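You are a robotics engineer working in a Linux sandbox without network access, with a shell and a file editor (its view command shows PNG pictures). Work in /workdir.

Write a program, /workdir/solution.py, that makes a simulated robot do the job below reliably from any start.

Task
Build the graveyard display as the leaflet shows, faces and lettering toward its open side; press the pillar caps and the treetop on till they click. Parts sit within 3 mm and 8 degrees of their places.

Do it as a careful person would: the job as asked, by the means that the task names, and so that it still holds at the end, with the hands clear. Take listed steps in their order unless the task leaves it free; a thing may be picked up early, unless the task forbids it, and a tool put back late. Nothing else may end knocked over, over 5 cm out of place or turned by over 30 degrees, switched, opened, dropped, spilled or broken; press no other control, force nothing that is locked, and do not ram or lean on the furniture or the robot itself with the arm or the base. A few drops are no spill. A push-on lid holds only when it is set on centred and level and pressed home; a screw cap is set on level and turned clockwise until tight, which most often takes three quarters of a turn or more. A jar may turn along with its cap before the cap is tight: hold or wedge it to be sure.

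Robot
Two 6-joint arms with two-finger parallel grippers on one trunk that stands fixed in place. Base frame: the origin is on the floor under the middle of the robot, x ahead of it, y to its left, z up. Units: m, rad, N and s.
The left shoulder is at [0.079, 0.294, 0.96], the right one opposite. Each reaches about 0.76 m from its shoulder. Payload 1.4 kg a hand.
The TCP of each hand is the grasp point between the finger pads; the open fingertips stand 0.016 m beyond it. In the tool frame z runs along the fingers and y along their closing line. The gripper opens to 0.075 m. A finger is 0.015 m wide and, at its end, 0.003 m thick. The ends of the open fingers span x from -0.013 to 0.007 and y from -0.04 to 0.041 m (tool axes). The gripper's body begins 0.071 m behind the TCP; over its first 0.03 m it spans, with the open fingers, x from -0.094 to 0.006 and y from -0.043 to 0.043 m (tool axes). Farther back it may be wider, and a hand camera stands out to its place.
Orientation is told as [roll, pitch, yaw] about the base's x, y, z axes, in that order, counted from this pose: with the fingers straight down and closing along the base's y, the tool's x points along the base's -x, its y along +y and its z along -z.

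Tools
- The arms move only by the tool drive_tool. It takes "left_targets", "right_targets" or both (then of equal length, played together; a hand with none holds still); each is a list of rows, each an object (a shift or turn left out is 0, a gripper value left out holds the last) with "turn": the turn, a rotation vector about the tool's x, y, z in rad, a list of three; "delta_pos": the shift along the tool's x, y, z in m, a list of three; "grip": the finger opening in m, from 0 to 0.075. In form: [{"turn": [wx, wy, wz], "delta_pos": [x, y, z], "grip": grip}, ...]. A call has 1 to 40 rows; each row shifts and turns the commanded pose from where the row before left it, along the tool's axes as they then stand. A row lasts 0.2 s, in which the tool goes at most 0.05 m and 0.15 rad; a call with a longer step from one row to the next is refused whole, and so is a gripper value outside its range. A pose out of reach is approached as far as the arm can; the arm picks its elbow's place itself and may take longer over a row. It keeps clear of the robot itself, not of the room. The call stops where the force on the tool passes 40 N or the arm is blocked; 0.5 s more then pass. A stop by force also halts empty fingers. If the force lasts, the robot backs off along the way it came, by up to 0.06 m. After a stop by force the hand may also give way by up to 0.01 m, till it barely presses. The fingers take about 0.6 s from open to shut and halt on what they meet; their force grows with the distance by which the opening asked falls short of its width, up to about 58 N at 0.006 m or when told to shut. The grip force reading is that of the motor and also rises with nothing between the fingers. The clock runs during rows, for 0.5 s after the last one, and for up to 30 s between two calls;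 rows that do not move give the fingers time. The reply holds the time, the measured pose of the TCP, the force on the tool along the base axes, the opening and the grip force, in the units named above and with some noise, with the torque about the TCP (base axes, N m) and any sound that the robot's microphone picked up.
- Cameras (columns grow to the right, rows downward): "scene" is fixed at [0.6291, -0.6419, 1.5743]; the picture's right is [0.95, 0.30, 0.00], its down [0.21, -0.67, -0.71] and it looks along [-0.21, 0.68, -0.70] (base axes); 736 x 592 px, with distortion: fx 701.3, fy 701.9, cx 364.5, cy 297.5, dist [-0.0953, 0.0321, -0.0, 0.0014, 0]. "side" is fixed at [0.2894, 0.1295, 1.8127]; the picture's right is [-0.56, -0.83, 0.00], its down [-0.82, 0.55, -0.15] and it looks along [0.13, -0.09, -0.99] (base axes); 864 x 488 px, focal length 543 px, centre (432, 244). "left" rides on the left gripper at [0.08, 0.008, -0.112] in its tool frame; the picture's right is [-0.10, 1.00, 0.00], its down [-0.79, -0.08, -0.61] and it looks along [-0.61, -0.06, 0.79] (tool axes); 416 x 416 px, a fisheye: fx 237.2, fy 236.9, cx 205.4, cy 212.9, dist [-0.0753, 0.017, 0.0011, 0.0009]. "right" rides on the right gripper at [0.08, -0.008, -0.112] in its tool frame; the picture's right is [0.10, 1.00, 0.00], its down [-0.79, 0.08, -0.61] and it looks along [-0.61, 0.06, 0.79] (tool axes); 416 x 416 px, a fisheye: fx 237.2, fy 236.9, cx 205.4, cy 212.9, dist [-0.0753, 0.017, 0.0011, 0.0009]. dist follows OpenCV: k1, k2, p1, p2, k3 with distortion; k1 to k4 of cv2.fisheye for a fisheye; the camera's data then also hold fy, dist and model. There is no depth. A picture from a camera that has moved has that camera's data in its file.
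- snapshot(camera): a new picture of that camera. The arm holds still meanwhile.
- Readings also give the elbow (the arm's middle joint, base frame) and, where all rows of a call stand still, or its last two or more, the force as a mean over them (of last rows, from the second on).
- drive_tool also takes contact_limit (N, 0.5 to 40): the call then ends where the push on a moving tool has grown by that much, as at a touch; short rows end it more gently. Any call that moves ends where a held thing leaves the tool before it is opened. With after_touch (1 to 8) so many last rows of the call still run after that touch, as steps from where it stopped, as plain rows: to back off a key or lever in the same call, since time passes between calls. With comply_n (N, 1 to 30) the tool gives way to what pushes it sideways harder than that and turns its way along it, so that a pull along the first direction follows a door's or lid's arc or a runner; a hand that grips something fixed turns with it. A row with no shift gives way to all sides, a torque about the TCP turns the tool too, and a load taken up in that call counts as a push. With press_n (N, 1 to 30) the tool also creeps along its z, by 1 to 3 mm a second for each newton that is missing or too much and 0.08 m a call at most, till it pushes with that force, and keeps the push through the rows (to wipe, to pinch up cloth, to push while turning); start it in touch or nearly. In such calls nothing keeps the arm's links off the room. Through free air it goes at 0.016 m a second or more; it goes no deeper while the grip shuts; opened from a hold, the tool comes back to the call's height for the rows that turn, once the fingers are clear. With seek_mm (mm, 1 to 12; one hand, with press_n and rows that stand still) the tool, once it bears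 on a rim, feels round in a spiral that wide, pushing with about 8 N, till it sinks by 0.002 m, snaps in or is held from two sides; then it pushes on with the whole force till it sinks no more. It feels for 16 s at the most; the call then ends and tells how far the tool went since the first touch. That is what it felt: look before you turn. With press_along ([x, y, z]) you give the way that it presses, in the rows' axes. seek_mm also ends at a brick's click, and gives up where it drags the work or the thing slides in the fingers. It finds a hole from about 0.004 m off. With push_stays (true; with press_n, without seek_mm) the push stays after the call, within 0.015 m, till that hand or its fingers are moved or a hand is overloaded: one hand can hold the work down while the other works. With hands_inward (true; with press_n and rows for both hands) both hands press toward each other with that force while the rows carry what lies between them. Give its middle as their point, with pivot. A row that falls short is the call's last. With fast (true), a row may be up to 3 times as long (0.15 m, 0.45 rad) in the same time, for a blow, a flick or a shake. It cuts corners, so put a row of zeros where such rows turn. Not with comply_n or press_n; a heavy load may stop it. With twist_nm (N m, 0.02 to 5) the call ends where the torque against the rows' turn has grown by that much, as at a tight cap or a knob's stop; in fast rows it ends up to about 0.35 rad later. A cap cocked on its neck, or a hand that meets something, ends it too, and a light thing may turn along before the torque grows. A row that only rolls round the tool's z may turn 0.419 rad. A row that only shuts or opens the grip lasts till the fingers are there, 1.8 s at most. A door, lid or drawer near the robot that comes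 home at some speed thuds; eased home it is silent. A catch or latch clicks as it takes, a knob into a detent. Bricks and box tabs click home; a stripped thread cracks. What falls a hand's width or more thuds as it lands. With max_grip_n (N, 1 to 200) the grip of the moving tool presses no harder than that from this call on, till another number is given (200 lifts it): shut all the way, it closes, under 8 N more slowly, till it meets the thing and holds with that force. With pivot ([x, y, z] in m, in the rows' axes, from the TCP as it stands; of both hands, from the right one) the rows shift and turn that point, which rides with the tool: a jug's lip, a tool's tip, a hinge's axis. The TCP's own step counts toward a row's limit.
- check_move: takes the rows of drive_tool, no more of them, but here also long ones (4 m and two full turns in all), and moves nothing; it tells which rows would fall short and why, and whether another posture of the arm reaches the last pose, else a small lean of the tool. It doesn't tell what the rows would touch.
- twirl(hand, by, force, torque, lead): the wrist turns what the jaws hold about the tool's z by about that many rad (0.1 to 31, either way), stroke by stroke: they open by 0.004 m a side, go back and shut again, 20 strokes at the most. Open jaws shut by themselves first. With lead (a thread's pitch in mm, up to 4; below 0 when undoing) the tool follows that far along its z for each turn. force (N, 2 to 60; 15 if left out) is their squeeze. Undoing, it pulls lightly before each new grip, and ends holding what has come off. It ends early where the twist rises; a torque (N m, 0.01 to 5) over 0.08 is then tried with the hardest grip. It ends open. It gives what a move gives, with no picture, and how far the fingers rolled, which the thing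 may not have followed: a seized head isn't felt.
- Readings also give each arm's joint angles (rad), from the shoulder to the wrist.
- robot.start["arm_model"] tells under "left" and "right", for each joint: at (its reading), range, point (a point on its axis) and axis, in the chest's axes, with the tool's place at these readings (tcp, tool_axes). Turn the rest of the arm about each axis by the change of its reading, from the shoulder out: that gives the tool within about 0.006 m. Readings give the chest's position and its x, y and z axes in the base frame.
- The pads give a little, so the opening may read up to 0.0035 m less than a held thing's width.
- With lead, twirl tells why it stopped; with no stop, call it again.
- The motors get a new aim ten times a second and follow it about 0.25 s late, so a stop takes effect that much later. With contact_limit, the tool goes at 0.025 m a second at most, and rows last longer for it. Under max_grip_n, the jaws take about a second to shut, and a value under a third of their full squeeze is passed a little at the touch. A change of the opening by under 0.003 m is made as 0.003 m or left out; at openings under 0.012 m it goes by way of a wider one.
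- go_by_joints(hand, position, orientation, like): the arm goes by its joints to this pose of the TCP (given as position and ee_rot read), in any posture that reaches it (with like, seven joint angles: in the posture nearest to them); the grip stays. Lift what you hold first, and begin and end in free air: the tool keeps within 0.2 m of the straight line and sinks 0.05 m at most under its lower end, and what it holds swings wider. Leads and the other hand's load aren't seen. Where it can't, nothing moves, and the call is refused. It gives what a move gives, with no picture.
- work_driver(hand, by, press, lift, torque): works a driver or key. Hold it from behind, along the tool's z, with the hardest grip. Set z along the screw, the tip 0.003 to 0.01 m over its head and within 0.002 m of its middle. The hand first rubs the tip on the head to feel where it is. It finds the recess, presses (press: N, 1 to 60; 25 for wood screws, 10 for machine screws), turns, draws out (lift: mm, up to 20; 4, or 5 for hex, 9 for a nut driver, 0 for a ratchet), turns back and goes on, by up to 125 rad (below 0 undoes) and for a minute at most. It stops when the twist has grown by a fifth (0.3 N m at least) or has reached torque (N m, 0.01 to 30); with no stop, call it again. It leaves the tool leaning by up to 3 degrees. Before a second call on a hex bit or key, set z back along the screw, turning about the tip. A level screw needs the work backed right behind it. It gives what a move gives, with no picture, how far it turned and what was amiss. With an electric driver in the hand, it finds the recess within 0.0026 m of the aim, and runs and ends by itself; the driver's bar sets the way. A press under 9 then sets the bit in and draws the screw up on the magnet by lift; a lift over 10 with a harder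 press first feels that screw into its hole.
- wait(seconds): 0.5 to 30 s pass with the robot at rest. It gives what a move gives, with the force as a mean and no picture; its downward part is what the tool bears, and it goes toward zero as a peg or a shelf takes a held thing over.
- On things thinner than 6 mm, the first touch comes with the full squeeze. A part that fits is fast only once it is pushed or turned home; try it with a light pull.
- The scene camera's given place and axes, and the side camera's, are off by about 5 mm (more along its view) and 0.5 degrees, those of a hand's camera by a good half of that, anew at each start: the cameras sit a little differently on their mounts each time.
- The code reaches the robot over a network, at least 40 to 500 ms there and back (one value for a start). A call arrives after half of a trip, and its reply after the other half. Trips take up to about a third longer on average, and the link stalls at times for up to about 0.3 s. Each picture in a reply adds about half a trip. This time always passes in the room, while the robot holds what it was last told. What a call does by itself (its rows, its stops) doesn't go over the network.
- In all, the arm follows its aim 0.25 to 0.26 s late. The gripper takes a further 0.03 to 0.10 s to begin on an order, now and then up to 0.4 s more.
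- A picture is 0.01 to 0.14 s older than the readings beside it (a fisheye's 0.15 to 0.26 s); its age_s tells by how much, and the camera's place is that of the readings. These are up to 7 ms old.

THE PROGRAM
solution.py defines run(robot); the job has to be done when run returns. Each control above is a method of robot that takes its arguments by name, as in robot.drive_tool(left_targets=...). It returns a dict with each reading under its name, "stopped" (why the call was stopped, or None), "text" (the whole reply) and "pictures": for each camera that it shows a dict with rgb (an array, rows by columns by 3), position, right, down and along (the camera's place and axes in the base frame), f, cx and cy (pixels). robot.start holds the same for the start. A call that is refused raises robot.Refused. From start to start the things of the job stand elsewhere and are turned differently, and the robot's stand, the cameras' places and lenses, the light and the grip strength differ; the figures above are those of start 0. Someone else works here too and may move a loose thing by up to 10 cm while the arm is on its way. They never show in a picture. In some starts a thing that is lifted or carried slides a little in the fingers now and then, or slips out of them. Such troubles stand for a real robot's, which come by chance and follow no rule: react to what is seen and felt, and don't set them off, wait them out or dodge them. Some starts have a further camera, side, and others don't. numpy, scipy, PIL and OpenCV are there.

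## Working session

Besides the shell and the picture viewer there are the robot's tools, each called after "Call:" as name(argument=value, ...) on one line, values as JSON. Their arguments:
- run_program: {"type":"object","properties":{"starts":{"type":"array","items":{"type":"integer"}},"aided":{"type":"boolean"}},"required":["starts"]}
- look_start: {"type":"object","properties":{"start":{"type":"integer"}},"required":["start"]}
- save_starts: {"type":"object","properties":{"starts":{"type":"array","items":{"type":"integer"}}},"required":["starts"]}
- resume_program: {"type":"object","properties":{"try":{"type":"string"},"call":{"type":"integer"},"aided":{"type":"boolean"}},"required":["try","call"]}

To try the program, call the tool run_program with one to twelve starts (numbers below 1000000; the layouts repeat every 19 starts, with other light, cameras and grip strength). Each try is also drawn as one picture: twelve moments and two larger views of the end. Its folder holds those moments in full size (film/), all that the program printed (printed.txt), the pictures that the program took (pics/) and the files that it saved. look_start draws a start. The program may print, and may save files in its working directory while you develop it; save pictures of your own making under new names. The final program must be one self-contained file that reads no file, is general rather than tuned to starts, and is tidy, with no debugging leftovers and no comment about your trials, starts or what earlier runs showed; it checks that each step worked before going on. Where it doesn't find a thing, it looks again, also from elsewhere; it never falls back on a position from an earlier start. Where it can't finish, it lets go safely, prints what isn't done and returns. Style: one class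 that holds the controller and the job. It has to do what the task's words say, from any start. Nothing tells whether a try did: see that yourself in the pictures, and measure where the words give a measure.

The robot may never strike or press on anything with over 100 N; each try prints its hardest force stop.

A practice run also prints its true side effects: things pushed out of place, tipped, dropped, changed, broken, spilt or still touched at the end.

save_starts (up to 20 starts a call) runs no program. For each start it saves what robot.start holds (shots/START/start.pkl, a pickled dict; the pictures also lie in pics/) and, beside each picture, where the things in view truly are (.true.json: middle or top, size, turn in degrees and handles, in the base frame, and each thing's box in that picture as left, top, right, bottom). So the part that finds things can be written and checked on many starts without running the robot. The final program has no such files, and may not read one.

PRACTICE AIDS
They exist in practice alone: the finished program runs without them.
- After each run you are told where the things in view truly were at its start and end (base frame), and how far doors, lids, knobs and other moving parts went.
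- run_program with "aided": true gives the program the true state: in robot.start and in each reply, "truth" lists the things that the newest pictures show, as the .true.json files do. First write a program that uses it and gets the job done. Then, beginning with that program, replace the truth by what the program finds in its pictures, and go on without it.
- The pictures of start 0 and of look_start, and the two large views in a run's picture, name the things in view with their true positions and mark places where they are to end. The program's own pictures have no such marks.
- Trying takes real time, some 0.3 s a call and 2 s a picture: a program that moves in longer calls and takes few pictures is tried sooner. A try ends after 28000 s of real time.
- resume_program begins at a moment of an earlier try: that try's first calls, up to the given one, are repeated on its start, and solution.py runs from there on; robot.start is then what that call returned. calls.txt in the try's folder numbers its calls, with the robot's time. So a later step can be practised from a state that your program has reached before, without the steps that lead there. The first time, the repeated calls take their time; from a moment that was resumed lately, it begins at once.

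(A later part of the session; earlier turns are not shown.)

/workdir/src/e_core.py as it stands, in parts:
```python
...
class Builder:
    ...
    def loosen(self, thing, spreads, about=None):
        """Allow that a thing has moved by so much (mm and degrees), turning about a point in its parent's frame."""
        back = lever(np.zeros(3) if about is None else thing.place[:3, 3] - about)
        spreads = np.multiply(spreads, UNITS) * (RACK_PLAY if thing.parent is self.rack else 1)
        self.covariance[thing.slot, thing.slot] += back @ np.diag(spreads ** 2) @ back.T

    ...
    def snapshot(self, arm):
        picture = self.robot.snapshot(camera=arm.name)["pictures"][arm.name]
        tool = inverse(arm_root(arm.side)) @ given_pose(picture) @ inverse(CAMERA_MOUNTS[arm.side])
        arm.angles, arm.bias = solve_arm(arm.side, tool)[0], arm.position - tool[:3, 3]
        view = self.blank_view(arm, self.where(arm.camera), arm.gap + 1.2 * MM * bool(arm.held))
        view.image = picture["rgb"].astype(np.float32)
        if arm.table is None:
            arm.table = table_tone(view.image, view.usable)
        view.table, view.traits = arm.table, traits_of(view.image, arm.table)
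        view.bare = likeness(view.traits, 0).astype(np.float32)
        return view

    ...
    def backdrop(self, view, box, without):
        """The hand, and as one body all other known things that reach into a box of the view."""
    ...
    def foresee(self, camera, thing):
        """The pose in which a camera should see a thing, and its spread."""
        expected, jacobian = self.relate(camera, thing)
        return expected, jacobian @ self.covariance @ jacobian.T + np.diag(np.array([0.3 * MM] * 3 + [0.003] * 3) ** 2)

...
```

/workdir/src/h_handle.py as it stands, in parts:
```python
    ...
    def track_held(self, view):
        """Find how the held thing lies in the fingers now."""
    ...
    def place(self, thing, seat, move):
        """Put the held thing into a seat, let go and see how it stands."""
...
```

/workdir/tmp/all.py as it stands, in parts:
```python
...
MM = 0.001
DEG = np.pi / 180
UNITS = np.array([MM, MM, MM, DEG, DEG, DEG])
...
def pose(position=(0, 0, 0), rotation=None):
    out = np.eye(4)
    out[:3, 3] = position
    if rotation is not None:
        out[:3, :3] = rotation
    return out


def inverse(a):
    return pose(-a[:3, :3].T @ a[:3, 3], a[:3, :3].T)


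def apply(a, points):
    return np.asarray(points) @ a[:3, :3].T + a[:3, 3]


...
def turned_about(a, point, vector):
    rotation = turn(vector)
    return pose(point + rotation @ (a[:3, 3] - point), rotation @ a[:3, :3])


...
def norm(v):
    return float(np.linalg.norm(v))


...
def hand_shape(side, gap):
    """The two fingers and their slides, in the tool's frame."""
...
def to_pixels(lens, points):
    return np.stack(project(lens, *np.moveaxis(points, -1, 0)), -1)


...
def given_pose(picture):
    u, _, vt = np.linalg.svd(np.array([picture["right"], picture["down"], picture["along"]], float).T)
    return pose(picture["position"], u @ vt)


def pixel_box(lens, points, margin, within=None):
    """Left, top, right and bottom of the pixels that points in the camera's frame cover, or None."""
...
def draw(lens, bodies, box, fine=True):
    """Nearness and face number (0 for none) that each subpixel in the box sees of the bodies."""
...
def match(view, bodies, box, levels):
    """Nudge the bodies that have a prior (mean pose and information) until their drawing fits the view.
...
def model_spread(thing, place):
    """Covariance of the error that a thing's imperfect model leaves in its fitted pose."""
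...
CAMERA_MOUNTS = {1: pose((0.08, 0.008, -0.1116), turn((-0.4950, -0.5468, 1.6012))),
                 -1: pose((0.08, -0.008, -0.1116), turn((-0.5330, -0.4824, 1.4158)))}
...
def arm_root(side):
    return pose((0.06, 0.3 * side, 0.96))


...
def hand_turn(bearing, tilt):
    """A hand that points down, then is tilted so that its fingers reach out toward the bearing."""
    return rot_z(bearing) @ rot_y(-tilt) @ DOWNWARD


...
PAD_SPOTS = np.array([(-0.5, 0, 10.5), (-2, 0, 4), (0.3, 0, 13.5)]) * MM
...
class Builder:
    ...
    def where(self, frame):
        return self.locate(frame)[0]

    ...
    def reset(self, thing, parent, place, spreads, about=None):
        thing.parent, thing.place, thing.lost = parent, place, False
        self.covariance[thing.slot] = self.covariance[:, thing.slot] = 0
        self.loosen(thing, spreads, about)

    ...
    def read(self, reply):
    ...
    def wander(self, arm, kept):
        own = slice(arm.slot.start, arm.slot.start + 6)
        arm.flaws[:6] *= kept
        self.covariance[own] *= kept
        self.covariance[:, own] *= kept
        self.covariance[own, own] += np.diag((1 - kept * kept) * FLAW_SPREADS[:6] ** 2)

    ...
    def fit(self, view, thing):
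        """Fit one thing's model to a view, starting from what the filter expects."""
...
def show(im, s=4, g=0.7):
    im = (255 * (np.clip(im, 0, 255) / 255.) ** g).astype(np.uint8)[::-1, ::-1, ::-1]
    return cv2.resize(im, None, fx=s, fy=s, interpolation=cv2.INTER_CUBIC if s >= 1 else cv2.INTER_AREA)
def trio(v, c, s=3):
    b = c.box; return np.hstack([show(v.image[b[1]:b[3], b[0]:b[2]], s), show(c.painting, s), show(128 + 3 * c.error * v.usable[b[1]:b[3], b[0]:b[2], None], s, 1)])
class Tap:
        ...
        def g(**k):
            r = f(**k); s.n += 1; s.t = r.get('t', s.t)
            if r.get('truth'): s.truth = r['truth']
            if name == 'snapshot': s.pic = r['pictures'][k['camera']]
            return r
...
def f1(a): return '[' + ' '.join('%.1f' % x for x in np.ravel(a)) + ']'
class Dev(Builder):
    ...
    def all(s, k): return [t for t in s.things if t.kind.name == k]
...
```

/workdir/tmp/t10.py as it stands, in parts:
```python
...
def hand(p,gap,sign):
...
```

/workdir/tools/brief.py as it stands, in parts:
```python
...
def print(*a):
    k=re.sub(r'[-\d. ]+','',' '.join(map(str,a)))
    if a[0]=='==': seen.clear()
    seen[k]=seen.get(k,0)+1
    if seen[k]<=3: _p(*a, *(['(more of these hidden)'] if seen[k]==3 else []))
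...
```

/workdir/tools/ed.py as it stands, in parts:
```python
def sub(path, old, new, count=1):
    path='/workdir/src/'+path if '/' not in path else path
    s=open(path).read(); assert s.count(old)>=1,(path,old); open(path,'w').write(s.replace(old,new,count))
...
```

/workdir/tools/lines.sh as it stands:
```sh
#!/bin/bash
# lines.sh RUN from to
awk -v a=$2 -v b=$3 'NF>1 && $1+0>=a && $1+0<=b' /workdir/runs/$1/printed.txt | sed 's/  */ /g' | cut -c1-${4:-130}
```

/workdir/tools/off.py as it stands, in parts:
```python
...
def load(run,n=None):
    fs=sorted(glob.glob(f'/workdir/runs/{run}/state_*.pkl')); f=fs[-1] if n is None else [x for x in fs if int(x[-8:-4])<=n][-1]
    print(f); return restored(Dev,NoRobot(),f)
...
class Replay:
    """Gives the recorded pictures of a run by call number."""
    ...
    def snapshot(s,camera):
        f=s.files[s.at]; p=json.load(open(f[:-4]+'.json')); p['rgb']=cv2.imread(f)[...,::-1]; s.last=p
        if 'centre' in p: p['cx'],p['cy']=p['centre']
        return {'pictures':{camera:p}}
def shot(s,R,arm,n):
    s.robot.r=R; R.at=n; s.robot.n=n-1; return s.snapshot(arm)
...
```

```bash
cd /workdir && for r in 1 3 12 13 20 21; do echo "== $r"; grep -E "RESULT|PLACED|no move" runs/057_start$r/printed.txt | cut -c1-150; done
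```

```text
== 1
58 RESULT P1 26 top 7.4 last [5.5 12.1 30.0 20.0 14.0] slip [1.3 0.5 4.9 -0.7 12.4 -0.3]
127 RESULT P1 26 top 7.4 last [5.5 12.1 30.0 20.0 14.0] FAIL the fence does not go in
153 RESULT P1 23 top 7.4 last [4.1 5.7 19.5 10.6 12.0] slip [2.0 0.1 2.3 -0.3 3.0 0.6]
166 PLACED slot 2 [-186.2 36.6 0.0 -2.4 -0.0 1.4] True
184 RESULT P4 23 top 8.8 last [8.8 29.0 37.4 30.8 10.0] slip [1.6 0.0 1.5 0.2 4.5 0.6]
197 PLACED slot 2 [-185.3 36.8 0.0 1.2 0.0 0.9] True
216 RESULT P6 26 top 9.5 last [9.5 28.9 37.5 31.7 11.0] slip [1.8 -0.1 -0.2 0.4 3.1 0.5]
236 PLACED slot 2 [-184.8 36.8 0.0 1.1 0.0 0.9] True
253 RESULT P6 23 top 8.1 last [8.1 25.3 33.5 27.1 9.0] slip [2.4 0.0 -0.1 -0.1 3.4 0.4]
266 PLACED slot 2 [-186.5 36.5 0.0 -2.0 -0.0 1.5] True
282 RESULT P7 26 top 7.4 last [7.4 30.4 37.0 30.7 8.0] slip [2.8 -0.6 4.0 3.5 10.0 0.3]
348 PLACED slot 2 [-185.0 36.1 0.0 0.6 0.0 0.7] True
367 RESULT P4 26 top 9.5 last [9.5 30.8 43.0 33.0 11.0] slip [2.1 -0.2 0.8 0.8 2.8 0.2]
380 PLACED slot 2 [-185.0 36.8 0.0 2.4 0.0 1.0] True
397 RESULT P7 23 top 8.1 last [8.1 27.8 37.8 28.2 9.0] slip [1.8 0.1 2.6 0.0 2.0 0.2]
410 PLACED slot 2 [-185.1 36.8 0.0 1.3 0.0 0.7] True
== 3
58 RESULT P7 23 top 8.8 last [8.8 51.5 54.5 49.7 10.0] slip [1.4 0.3 2.8 -1.3 8.4 -0.1]
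71 PLACED slot 3 [-210.2 5.7 0.0 0.3 -0.0 -0.7] True
94 RESULT P4 23 top 10.2 last [10.2 62.1 68.6 65.4 12.0] slip [0.1 0.0 1.6 -0.0 3.5 0.1]
107 PLACED slot 3 [-209.2 6.0 0.0 3.4 -0.0 -0.7] True
125 RESULT P4 26 top 8.8 last [8.8 52.2 59.0 55.6 10.0] slip [4.9 -0.0 4.6 0.1 11.9 -0.4]
192 RESULT P4 26 top 8.8 last [8.8 52.2 59.0 55.6 10.0] FAIL the fence does not go in
215 RESULT P1 26 top 8.8 last [2.7 -1.2 15.2 4.2 12.0] slip [-0.8 0.2 2.2 -0.3 2.0 0.1]
228 PLACED slot 2 [-210.6 5.4 0.0 -1.4 0.0 -0.8] True
252 RESULT P1 23 top 6.7 last [6.2 16.2 27.3 20.1 14.0] slip [-0.4 0.2 2.8 -0.1 2.4 0.1]
265 PLACED slot 2 [-210.2 5.2 0.0 0.1 -0.0 -0.6] True
282 RESULT P6 23 top 8.1 last [8.1 35.8 39.1 31.1 9.0] slip [1.5 0.1 2.5 0.1 3.7 0.1]
295 PLACED slot 2 [-211.2 5.0 0.0 -1.3 0.0 -0.7] True
317 RESULT P6 26 top 10.9 last [10.9 56.0 62.4 57.8 13.0] slip [8.5 -2.5 -24.6 -2.1 20.8 -0.8]
360 RESULT P6 26 top 10.9 last [10.9 56.0 62.4 57.8 13.0] FAIL the fence does not go in
386 RESULT P7 26 top 10.9 last [10.9 70.2 72.7 67.4 13.0] FAIL the fence has slipped out of the fingers
== 12
57 RESULT P1 23 top 7.4 last [4.1 2.7 14.5 5.4 12.0] slip [0.1 -0.1 2.5 0.1 -2.1 -0.1]
70 PLACED slot 3 [-180.9 48.3 0.0 0.0 0.0 -1.1] False
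88 RESULT P6 23 top 8.8 last [8.8 41.4 49.9 42.8 10.0] slip [-0.4 -0.1 2.3 0.1 -4.9 -0.0]
101 PLACED slot 3 [-180.7 47.7 0.0 -1.0 0.0 -1.2] False
126 RESULT P7 26 top 10.9 last [10.9 75.1 83.7 79.0 13.0] FAIL the fence has slipped out of the fingers
149 RESULT P4 26 top 11.6 last [11.6 77.8 88.9 83.5 14.0] slip [1.3 0.1 -1.9 0.5 4.9 -0.1]
162 PLACED slot 2 [-181.1 48.1 0.0 0.7 -0.0 -1.1] False
183 RESULT P4 23 top 8.8 last [8.8 51.0 55.5 47.3 10.0] slip [-0.6 -0.3 4.0 0.1 -3.0 -0.0]
196 PLACED slot 2 [-182.6 48.6 0.0 -6.8 0.1 -1.2] False
227 RESULT P1 26 top 8.1 last [4.1 0.8 16.1 6.2 20.0] slip [-0.6 -0.1 5.5 -0.1 -2.4 0.0]
240 PLACED slot 2 [-181.1 48.0 0.0 0.7 -0.0 -1.0] False
258 RESULT P7 23 top 8.1 last [8.1 46.7 49.7 41.0 9.0] slip [0.7 0.2 2.0 -0.3 4.6 0.0]
271 PLACED slot 2 [-180.7 48.4 0.0 3.0 -0.0 -1.5] False
292 RESULT P6 26 top 9.5 last [9.5 44.9 55.4 45.3 11.0] slip [-2.0 -0.1 3.4 0.0 -4.2 0.0]
305 PLACED slot 2 [-181.1 47.6 0.0 1.7 -0.0 -0.7] False
== 13
68 RESULT P1 26 top 8.8 last [6.2 16.9 34.2 23.6 24.0] slip [2.1 -0.0 3.8 0.0 5.7 -0.2]
81 PLACED slot 3 [-183.5 84.5 0.0 1.1 -0.0 -4.2] True
101 RESULT P4 23 top 10.2 last [10.2 54.1 64.3 53.7 12.0] slip [-3.2 0.5 0.4 -1.1 -2.1 -0.3]
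114 PLACED slot 3 [-184.1 84.6 0.0 2.4 -0.1 -4.2] True
133 RESULT P7 23 top 9.5 last [9.5 52.4 59.8 49.2 11.0] slip [1.4 -0.0 2.7 0.0 4.8 -0.1]
154 PLACED slot 3 [-183.9 84.6 0.0 0.0 0.0 -4.1] False
177 RESULT P1 23 top 8.1 last [5.5 11.8 19.1 10.9 15.0] slip [-0.3 0.2 4.6 -0.2 3.4 -0.1]
190 PLACED slot 3 [-185.2 84.3 0.0 -0.6 0.0 -4.2] False
211 RESULT P6 26 top 10.2 last [10.2 54.7 65.2 56.9 12.0] slip [2.7 -0.4 -0.4 0.3 6.8 -0.2]
268 RESULT P6 26 top 10.2 last [10.2 54.7 65.2 56.9 12.0] FAIL the fence does not go in
294 RESULT P4 26 top 10.9 last [10.9 -9.1 4.1 1.9 13.0] FAIL the fence has slipped out of the fingers
317 RESULT P7 26 top 11.6 last [11.6 68.1 64.9 62.2 14.0] FAIL the fence has slipped out of the fingers
== 20
59 RESULT P1 26 top 7.4 last [6.2 18.9 34.9 25.4 15.0] slip [0.0 -0.2 3.6 0.6 2.7 -0.0]
72 PLACED slot 3 [-185.3 37.7 0.0 3.6 0.0 1.0] True
90 RESULT P4 26 top 8.8 last [8.8 55.0 64.5 57.8 10.0] slip [0.7 -0.1 4.0 0.5 7.5 -0.2]
103 PLACED slot 3 [-185.6 37.0 0.0 0.5 0.0 0.6] True
125 RESULT P1 23 top 8.1 last [4.8 8.6 22.2 14.0 14.0] slip [-0.5 0.2 1.1 0.0 3.4 -0.2]
138 PLACED slot 3 [-185.2 37.8 0.0 4.8 0.0 0.8] True
156 RESULT P7 23 top 8.8 last [8.8 50.0 62.3 54.8 10.0] slip [0.3 0.1 1.9 0.2 4.7 -0.2]
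170 PLACED slot 3 [-186.7 37.1 0.0 -0.7 -0.0 1.2] True
186 RESULT P6 23 top 7.4 last [7.4 31.1 35.3 30.9 8.0] slip [0.3 0.3 4.1 0.0 5.5 -0.2]
199 PLACED slot 3 [-187.2 36.6 0.0 -0.9 -0.0 1.1] True
223 RESULT P4 23 top 10.9 last [10.9 62.5 72.3 68.9 13.0] slip [0.2 0.0 2.8 0.4 6.0 -0.1]
236 PLACED slot 3 [-185.3 36.2 0.0 0.0 0.0 0.6] True
257 RESULT P6 26 top 10.2 last [10.2 54.8 65.8 61.6 12.0] slip [1.4 -0.1 4.4 0.5 10.3 -0.5]
314 RESULT P6 26 top 10.2 last [10.2 54.8 65.8 61.6 12.0] FAIL the fence does not go in
342 RESULT P7 26 top 10.9 last [10.9 70.4 83.1 78.7 13.0] slip [3.4 -0.2 3.8 0.8 12.4 0.1]
355 PLACED slot 2 [-185.3 36.5 0.0 0.0 0.0 1.2] False
== 21
56 RESULT P6 23 top 8.1 last [8.1 34.6 40.6 33.0 9.0] slip [1.8 0.0 1.5 -0.3 4.6 0.2]
69 PLACED slot 3 [-191.4 -6.9 0.0 3.3 0.1 1.4] True
91 RESULT P1 26 top 7.4 last [5.5 13.6 27.2 21.0 14.0] slip [7.3 -0.3 0.4 -0.1 9.2 -0.0]
118 RESULT P1 26 top 7.4 last [5.5 13.6 27.2 21.0 14.0] FAIL the fence is not held as it should be
144 RESULT P4 26 top 10.9 last [10.9 76.2 85.0 80.8 13.0] slip [6.9 -0.5 5.1 0.4 13.2 -0.3]
201 RESULT P4 26 top 10.9 last [10.9 76.2 85.0 80.8 13.0] FAIL the fence does not go in
226 RESULT P7 26 top 10.9 last [10.9 75.2 75.4 72.3 13.0] FAIL the fence has slipped out of the fingers
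```

```bash
cd /workdir && tools/lines.sh 057_start1 38 100 150
```

```text
38 fence q0.38 s1.4 b0.53 
41 grip 5.3 of 4.0, 45.4 N
42 pull 2.5 lat 0.5 gap 5.5 sq 17.3 out -0.0 up 0.5
43 pull 3.2 lat 0.7 gap 5.5 sq 17.1 out 0.3 up 0.7
44 pull 3.9 lat 0.8 gap 5.5 sq 16.8 out 0.3 up 0.7
45 pull 4.6 lat 1.0 gap 5.5 sq 17.2 out 0.3 up 1.2
46 pull 5.3 lat 1.1 gap 5.5 sq 16.9 out 0.3 up 1.2
47 pull 6.0 lat 1.2 gap 5.5 sq 16.8 out 0.7 up 1.8
48 pull 6.7 lat 1.4 gap 5.3 sq 16.8 out 0.8 up 4.0
49 pull 7.4 lat 1.5 gap 5.5 sq 16.7 out 1.4 up 7.4
50 pull 2.0 lat 0.0 gap 3.7 sq 7.3 out -9.1 up 4.8
51 pull 2.7 lat 0.6 gap 3.7 sq 7.2 out -8.5 up 4.7
52 pull 3.4 lat 0.7 gap 3.9 sq 8.4 out -7.5 up 5.4
53 pull 4.1 lat 0.9 gap 3.9 sq 8.0 out -7.0 up 6.1
54 pull 4.8 lat 1.0 gap 4.1 sq 10.3 out -5.6 up 10.0
55 pull 5.5 lat 1.1 gap 3.7 sq 7.3 out 12.1 up 30.0
56 shut gap 3.0 sq 53.8
58 swing -6 137.80225
58 fence q0.52 s2.1 b1.00 held [2.4 -0.0 51.7]
58 RESULT P1 26 top 7.4 last [5.5 12.1 30.0 20.0 14.0] slip [1.3 0.5 4.9 -0.7 12.4 -0.3]
60 swing -3 6.5996094
60 fence q0.46 s3.4 b1.00 held [-3.2 0.2 54.0]
60 rack q0.24 s3.5 b0.38 
62 hover [-2.2 0.7 9.2] aside [0.0 0.0] F 1.17
63 swing 6 21.193115
63 fence q0.30 s2.3 b1.00 held [-1.7 0.3 53.4]
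63 rack q0.24 s2.2 b0.26 
65 hover [0.4 -0.6 -0.5] aside [0.0 0.0] F 0.4
66 try [-0.1 0.0 -1.4] aside [0.0 0.0] F 5.9
69 hover [0.8 0.1 0.4] aside [0.0 0.5] F -0.2
70 try [0.1 0.5 -0.4] aside [0.0 0.5] F 6.4
73 hover [0.8 -0.2 0.2] aside [-0.5 0.2] F 1.3
74 try [0.3 0.0 -0.5] aside [-0.5 0.2] F 4.7
77 hover [0.6 -0.1 0.5] aside [-0.8 0.5] F -0.1
78 try [0.6 0.2 0.4] aside [-0.8 0.5] F 0.8
81 hover [0.0 -0.7 0.0] aside [-0.8 0.5] F 0.3
82 try [-0.5 -0.4 -0.5] aside [-0.8 0.5] F 5.4
85 hover [-0.0 0.9 8.5] aside [-0.5 1.0] F 0.25
86 swing 3 10.468994
86 fence q0.33 s2.7 b1.00 held [-1.6 0.4 52.7]
86 rack q0.22 s1.1 b0.29 
88 hover [0.0 -1.5 0.0] aside [-0.2 -1.2] F 0.6
89 try [-0.2 -1.2 -0.5] aside [-0.2 -1.2] F 4.3
92 hover [-0.2 -0.4 -0.1] aside [-1.0 -0.8] F 0.0
93 try [-0.4 0.1 -0.7] aside [-1.0 -0.8] F 4.3
96 hover [-0.0 0.9 0.1] aside [-0.5 1.5] F 0.7
97 try [0.1 1.2 -0.5] aside [-0.5 1.5] F 3.6
100 hover [0.1 -1.0 -0.3] aside [1.0 -1.0] F 0.0
```

```bash
cd /workdir && cat > tmp/held.py <<'E'
exec(open('/workdir/tools/off.py').read())
def shot3(s,R,n,gap=.003):
    R.at=n; name='left' if 'left' in R.files[n] else 'right'; arm=s.arms[name=='right']; p=R.snapshot(name)['pictures'][name]
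    arm.position=(inverse(arm_root(arm.side)) @ given_pose(p) @ inverse(CAMERA_MOUNTS[arm.side]))[:3,3]; arm.gap=gap; arm.way=np.zeros(6); s.wander(arm,.5); return shot(s,R,arm,n)
def hold(s,R,n,tilt,x=0):
    v=shot3(s,R,n); arm=v.arm; t=min(s.all('fence'),key=lambda t:norm(s.where(t)[:3,3]-s.where(arm)[:3,3]))
    held=pose((x,0,.039),hand_turn(0,tilt*DEG))@pose(-PAD_SPOTS[0])
    s.reset(t,arm,inverse(held),(1.5,.25,2.5,.7,4,.7),PAD_SPOTS[0]); arm.held=t; arm.pinch=PAD_SPOTS[0]; return arm,t
def tell(s,arm,t):
    p=t.place; print('   -> in-plane %.1f'%(np.arctan2(-p[0,2],-p[2,2])/DEG), 'pinch in fence', f1(apply(inverse(p),arm.pinch)*1e3), 'sd',f1(np.sqrt(np.diag(s.covariance[t.slot,t.slot]))/UNITS))
E
cat > tmp/t215.py <<'E'
exec(open('/workdir/tmp/held.py').read())
run='057_start1'; s=load(run); R=Replay(run); s.pics=False
arm,t=hold(s,R,58,10); ims=[]
for n in (58,60,63,86):
    v=shot3(s,R,n); s.track_held(v); tell(s,arm,t); f=s.fit(v,t); ims.append(trio(v,f.copy,3.5))
H=max(i.shape[0] for i in ims); cv2.imwrite('/workdir/tmp/a.png',np.hstack([np.pad(i,((0,H-i.shape[0]),(0,6),(0,0))) for i in ims[:3]]))
E
grep -E "TRIAL" runs/057_start1/printed.txt | head -3; python tmp/t215.py
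```

```text
36 TRIAL ('P1', 3.05, True, 0.5) 26 tilt 10
131 TRIAL ('P1', 3.05, True, 0.5) 23 tilt 10
166 TRIAL ('P4', 2.0, False, 1.0) 23 tilt 10
/workdir/runs/057_start1/state_0036.pkl
58   swing -12 203.62354
58   fence q0.56 s1.1 b1.00  held [-1.9 0.0 49.5]
   -> in-plane -3.2 pinch in fence [-1.0 0.1 39.5] sd [1.1 0.2 2.4 0.2 2.3 0.3]
60   swing 0 0.0
60   fence q0.46 s3.5 b1.00  held [-3.7 0.3 49.9]
   -> in-plane -2.5 pinch in fence [0.3 -0.0 38.6] sd [1.0 0.2 2.3 0.2 2.3 0.2]
63   swing 3 22.669434
63   fence q0.29 s3.0 b1.00  held [-1.9 0.4 49.1]
   -> in-plane -3.1 pinch in fence [0.5 -0.2 38.2] sd [0.9 0.2 2.3 0.2 2.2 0.2]
86   swing 3 12.299805
86   fence q0.31 s3.6 b1.00  held [-2.0 0.5 48.7]
   -> in-plane -2.4 pinch in fence [0.5 -0.2 38.9] sd [0.9 0.2 2.2 0.2 2.2 0.2]
```

View /workdir/tmp/a.png

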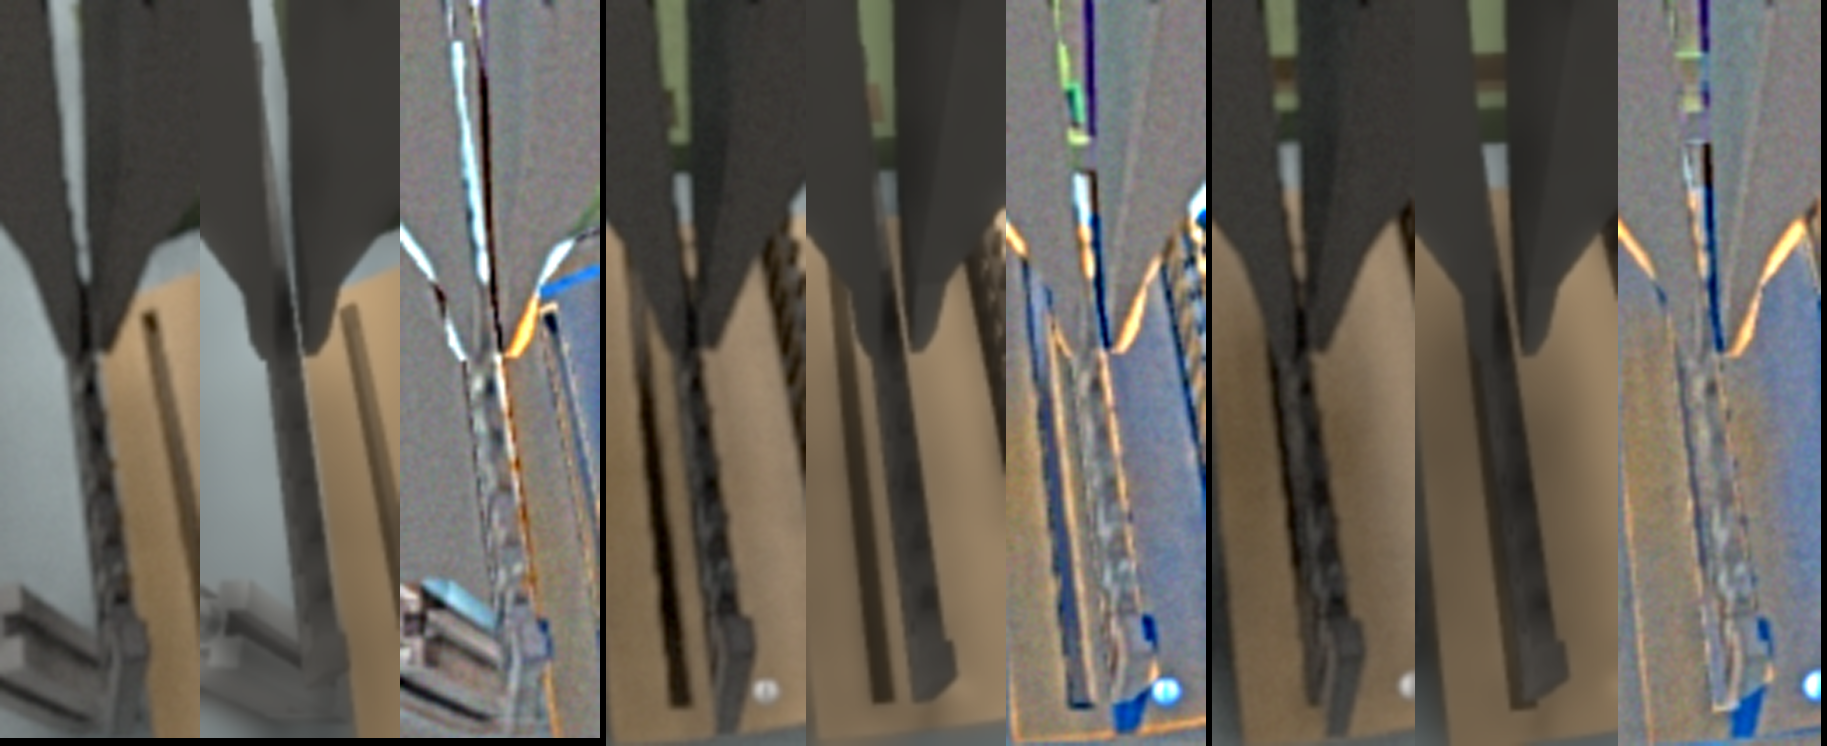

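```bash
cd /workdir && cat > tmp/t216.py <<'E'
exec(open('/workdir/tmp/held.py').read())
import re
for run in sys.argv[1:]:
    s=load(run); R=Replay(run); L=open(f'/workdir/runs/{run}/printed.txt').read().split('\n'); g=None; seen=set()
    for l in L:
        m=re.match(r'(\d+)\s+grip ([\d.]+) of ([\d.]+), ([\d.]+)',l)
        if m: g=(float(m[2]),float(m[3]),float(m[4]))
        m=re.match(r'(\d+)\s+(\w+).* held',l)
        if m and g and m[2] not in seen and int(m[1]) in R.files:
            seen.add(m[2]); gap=3.0 if m[2]=='fence' else g[0]
            v=shot3(s,R,int(m[1]),gap*MM); out=[]; G=np.arange(-1.5,2.6,.5)
            tips=np.array([(x,y*(gap/2+k),z) for x,z,k in ((6.3,15,3),(6.3,-4,6),(-20,-4,6),(6.3,-30,16),(-40,-30,16)) for y in (-1,1)])*MM
            box=pixel_box(v.lens,apply(v.hand.place,tips),3)
            def cover(d): return draw(v.lens,[Record(shape=hand_shape(v.arm.side,(gap+d)*MM),place=v.hand.place)],box,False)[1][0]>0
            a,b=cover(-3),cover(4); outer=cv2.dilate((b&~a).astype(np.uint8),np.ones((3,3)))>0
            for d in G:
                c=match(v,[Record(shape=hand_shape(v.arm.side,(gap+d)*MM),place=v.hand.place,prior=None)],box,[0,0]); out.append(np.log1p(c.misfit[outer]/6).sum())
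            out=np.array(out); print(m[1],v.arm.name,m[2],g,'best',G[out.argmin()],(out-out.min()).round())
E
python tmp/t216.py 054_start207 054_start201 057_start1 057_start20
```

```text
/workdir/runs/054_start207/state_0807.pkl
43 left mound (23.0, 24.0, 59.5) best -1.5 [  0.  21.  67. 119. 175. 235. 297. 355. 406.]
56 left cap (21.4, 23.4, 60.0) best -1.5 [  0.  80. 190. 296. 398. 509. 634. 759. 880.]
79 left yellow (21.0, 23.0, 59.6) best -1.5 [  0.  30.  81. 150. 212. 282. 353. 426. 494.]
99 left orange (28.2, 30.0, 60.0) best -1.5 [  0.  56. 120. 198. 266. 349. 435. 529. 611.]
144 right cross (27.0, 28.0, 59.5) best -1.0 [ 51.   0.  48. 111. 198. 279. 359. 444. 517.]
167 left headstone (9.1, 10.0, 60.4) best -1.5 [  0.  51. 127. 217. 311. 409. 513. 608. 694.]
188 right doll (19.7, 22.0, 58.8) best -1.5 [  0.  66. 129. 202. 275. 361. 450. 530. 609.]
215 right ghost (19.7, 22.0, 59.9) best -1.0 [  9.   0.  87. 216. 330. 456. 591. 730. 870.]
235 right trunk (12.2, 14.0, 60.0) best -1.5 [  0.  25. 117. 243. 360. 485. 615. 750. 870.]
264 left pillar (17.3, 18.0, 60.1) best -1.5 [  0.  45. 105. 178. 265. 352. 458. 555. 660.]
349 left fence (3.0, 4.0, 59.9) best -1.5 [  0.  36. 100. 174. 259. 340. 422. 504. 581.]
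755 right treetop (15.8, 17.0, 60.1) best -1.0 [  7.   0.  56. 143. 246. 344. 444. 549. 646.]
/workdir/runs/054_start201/state_0671.pkl
43 left orange (28.3, 30.0, 56.1) best -1.0 [ 37.   0.  18.  71. 149. 220. 298. 373. 451.]
60 left yellow (21.0, 23.0, 56.4) best -1.0 [  9.   0.  63. 172. 285. 396. 511. 642. 767.]
127 right mound (23.1, 24.0, 56.6) best -0.5 [ 81.  28.   0.  16.  79. 168. 260. 359. 457.]
169 right cross (27.1, 28.0, 56.0) best -0.5 [ 38.   4.   0.  26.  97. 187. 295. 404. 507.]
194 right headstone (9.2, 10.0, 56.4) best -1.0 [ 21.   0.  19.  90. 211. 349. 490. 634. 786.]
243 right doll (19.9, 22.0, 55.7) best -1.0 [ 19.   0.   0.  31. 105. 201. 315. 429. 539.]
274 left ghost (19.9, 22.0, 55.9) best -1.5 [  0.   2.  75. 156. 249. 341. 431. 519. 607.]
296 right trunk (12.4, 14.0, 55.9) best -1.5 [  0.   3.  33. 102. 203. 318. 445. 571. 698.]
328 left pillar (17.2, 18.0, 55.8) best -1.0 [ 25.   0.  64. 153. 253. 365. 480. 606. 739.]
422 left fence (2.9, 4.0, 55.8) best -1.0 [  0.   0.  38. 104. 180. 261. 347. 430. 516.]
517 left cap (21.4, 23.4, 56.1) best -1.5 [  0.   4.  49. 123. 205. 295. 391. 488. 582.]
619 right treetop (16.0, 17.0, 56.0) best -1.0 [ 18.   0.  16.  67. 151. 248. 352. 470. 574.]
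/workdir/runs/057_start1/state_0036.pkl
58 left fence (5.3, 4.0, 45.4) best -1.0 [ 17.   0.  36. 124. 234. 353. 471. 588. 710.]
/workdir/runs/057_start20/state_0036.pkl
59 left fence (5.4, 4.0, 43.4) best -1.0 [ 10.   0.  55. 134. 231. 342. 460. 575. 686.]
```

```bash
cd /workdir && cat > tmp/t217.py <<'E'
exec(open('/workdir/tmp/held.py').read())
ims=[]
for run,n,gap in (('054_start207',349,3.0),('054_start207',264,17.3),('054_start207',167,9.1),('054_start201',422,2.9)):
    s=load(run); R=Replay(run); v=shot3(s,R,n,gap*MM); box=(165,150,260,215) if v.arm.side>0 else (150,150,245,215)
    sh=hand_shape(v.arm.side,gap*MM); im=show(v.image[box[1]:box[3],box[0]:box[2]],9,.55)
    H,W=im.shape[:2]
    for sgn in (-1,1):
        for line,col in (([(6.3,2.75,15.5),(6.3,4.5,9.3),(6.3,5.3,-4.3),(6.3,24,-51.3)],(0,0,255)),([(6.3,.4,15.5),(6.3,.5,9.3),(6.3,.6,-4.3),(6.3,3.2,-51.3)],(0,255,0)),([(6.3,2.75,15.5),(-4.8,2.75,15.5),(-10.9,4.5,9.3),(-20.9,5.3,-4.3),(-59.5,24,-51.3)],(255,0,0))):
            P=np.array([(x,sgn*(gap/2+y),z) for x,y,z in line]); P=np.vstack([np.linspace(a,b,8) for a,b in zip(P,P[1:])])*MM
            uv=(to_pixels(v.lens,apply(v.hand.place,P))-box[:2]+.5)*9
            for u,w in uv: cv2.circle(im,(int(W-u),int(H-w)),2,col,-1)
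    ims.append(im)
cv2.imwrite('/workdir/tmp/a.png',np.vstack([np.hstack(ims[:2]),np.hstack(ims[2:])]))
E
python tmp/t217.py
```

```text
/workdir/runs/054_start207/state_0807.pkl
/workdir/runs/054_start207/state_0807.pkl
/workdir/runs/054_start207/state_0807.pkl
/workdir/runs/054_start201/state_0671.pkl
```

View /workdir/tmp/a.png

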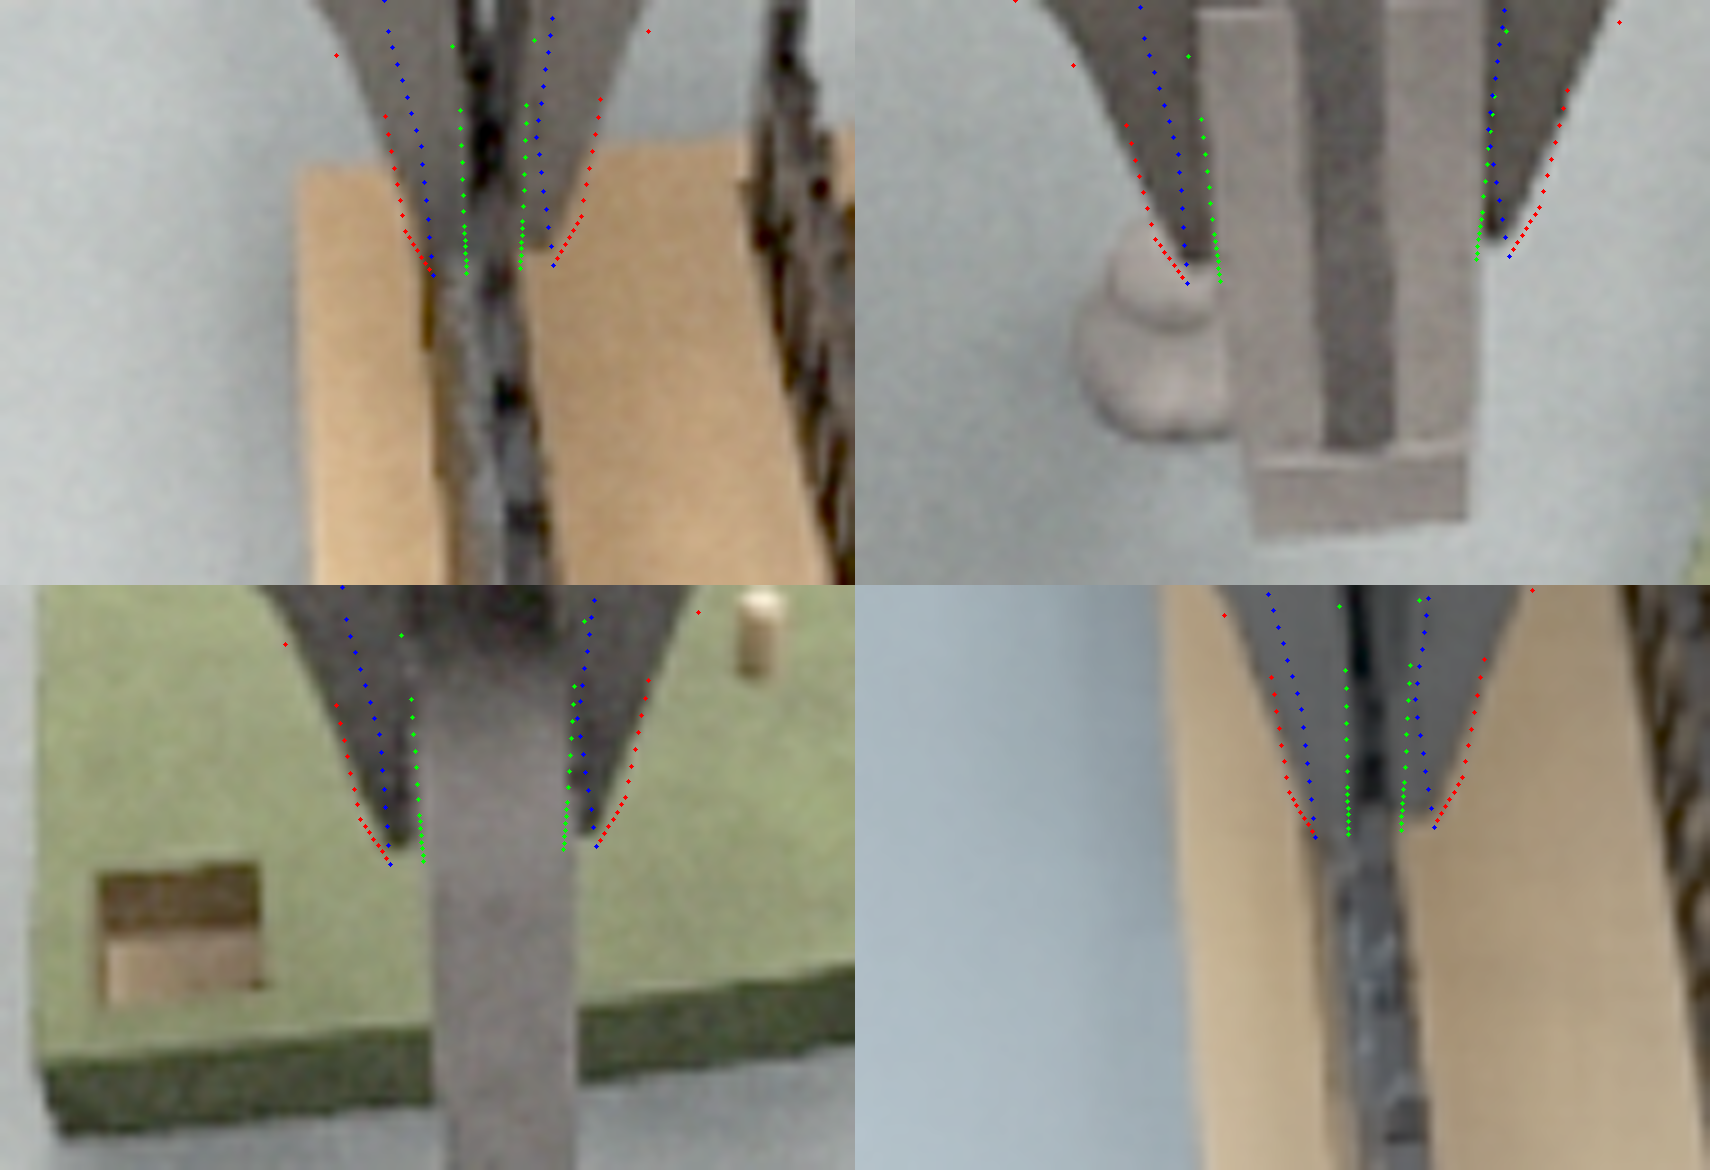

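```bash
cd /workdir && PYTHONPATH=tools python - <<'E'
from ed import *
sub('src/e_core.py','arm.gap + 1.2 * MM * bool(arm.held))','arm.gap - 0.5 * MM * bool(arm.held))')
E
cat > tmp/t218.py <<'E'
exec(open('/workdir/tmp/held.py').read())
def scan(s,v,angles,levels):
    arm=v.arm; t=arm.held; cam=inverse(arm.camera.place); known=s.covariance.copy()
    s.loosen(t,(1.5,.1,1.5,.3,3,.3),arm.pinch); firm=np.linalg.inv(s.foresee(arm.camera,t)[1]); s.covariance=known
    seen=cam@np.array([turned_about(t.place,arm.pinch,Y*a*DEG) for a in angles])
    box=pixel_box(v.lens,np.vstack([apply(p,t.shape.frame) for p in seen]),6); back=s.backdrop(v,box,[t]); use=v.usable[box[1]:box[3],box[0]:box[2]]
    out=[];ends=[];cs=[]
    for p in seen:
        b=Record(shape=t.shape,place=p,prior=(p,firm) if len(levels)>2 else None,roughness=lambda place:model_spread(t,place))
        c=match(v,[b]+back,box,levels); out.append(np.log1p(c.misfit[use]/6).sum()); q=arm.camera.place@b.place; ends.append(np.arctan2(-q[0,2],-q[2,2])/DEG); cs.append(c)
    return np.array(out),np.array(ends),cs
if __name__=='__main__':
  for run,ns,tilt in (('057_start1',(58,60,63,86),10),('054_start207',(379,381,384,393,401),10)):
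    s=load(run); R=Replay(run); s.pics=False
    arm,t=hold(s,R,ns[0],tilt); A=np.arange(-24,41,4); print('   A',' '.join('%4d'%a for a in A+tilt))
    for n in ns:
        v=shot3(s,R,n)
        for lv in ([0,0],[1,1,.5,0,0]):
            t0=time.time(); m,e,cs=scan(s,v,A,lv); print('%4d'%n,' '.join('%4.0f'%a for a in m-m.min()),'%.1fs'%(time.time()-t0),'-> %.1f'%e[m.argmin()])
E
python tmp/t218.py
```

```text
/workdir/runs/057_start1/state_0036.pkl
   A  -14  -10   -6   -2    2    6   10   14   18   22   26   30   34   38   42   46   50
  58  112   44    0    4   60  140  275  386  493  610  728  887 1096 1256 1305 1302 1257 0.4s -> -6.0
  58  120   84   54   80   72   53    0   16  138  338  457  541  678  893 1178 1209 1212 1.0s -> 6.3
  60  225  110   29    0   32  115  243  358  435  494  563  656  767  846  874  877  875 0.4s -> -2.0
  60  254  209  155   91   31    0   16  149  330  435  497  578  843 1038 1149 1193 1168 1.1s -> 8.5
  63  319  223  125   41    0    5   75  146  198  247  301  391  485  583  661  713  766 0.4s -> 2.0
  63  276  196  155  114   19    0    9   95  262  378  493  594  750  853  920  993 1025 1.1s -> 7.8
  86  281  183   94   29    0   22   92  165  227  280  349  442  521  570  594  615  666 0.4s -> 2.0
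  86  176  138  112   69   33   15    0   35  209  344  439  520  671  754  805  866  888 1.1s -> 7.2
/workdir/runs/054_start207/state_0807.pkl
   A  -14  -10   -6   -2    2    6   10   14   18   22   26   30   34   38   42   46   50
 379  914  755  554  368  203   57    0  196  389  536  667  778  868  935 1004 1114 1313 0.3s -> 10.0
 379  293  228  180  104   61   52   22    0   78  208  321  431  490  570  647  766  925 0.8s -> 8.9
 381  477  384  267  158  109   45    0  157  280  395  500  601  696  775  843  919 1010 0.5s -> 10.0
 381  302  229  166  143   80   30    0   33   67  164  286  380  482  574  664  777  862 1.2s -> 11.5
 384  395  299  190  102   66   30    0  136  258  386  498  603  693  765  818  862  939 0.5s -> 10.0
 384  261  209  158  137   72    0    4   45   70  177  311  402  529  594  662  745  851 1.3s -> 11.8
 393  399  354  316  252  209  149  107   62   24   14    4    0   12  100  164  236  350 0.5s -> 30.0
 393  371  360  318  274  262  246  204  115   90   59   29    5    0   52   99  149  195 1.3s -> 33.0
 401  572  546  509  473  435  397  357  303  240  184  121   86   52   16    0   91  202 0.5s -> 42.0
 401  506  499  473  451  420  396  353  315  273  224  197  126   85   35   38    0   81 1.3s -> 45.4
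```

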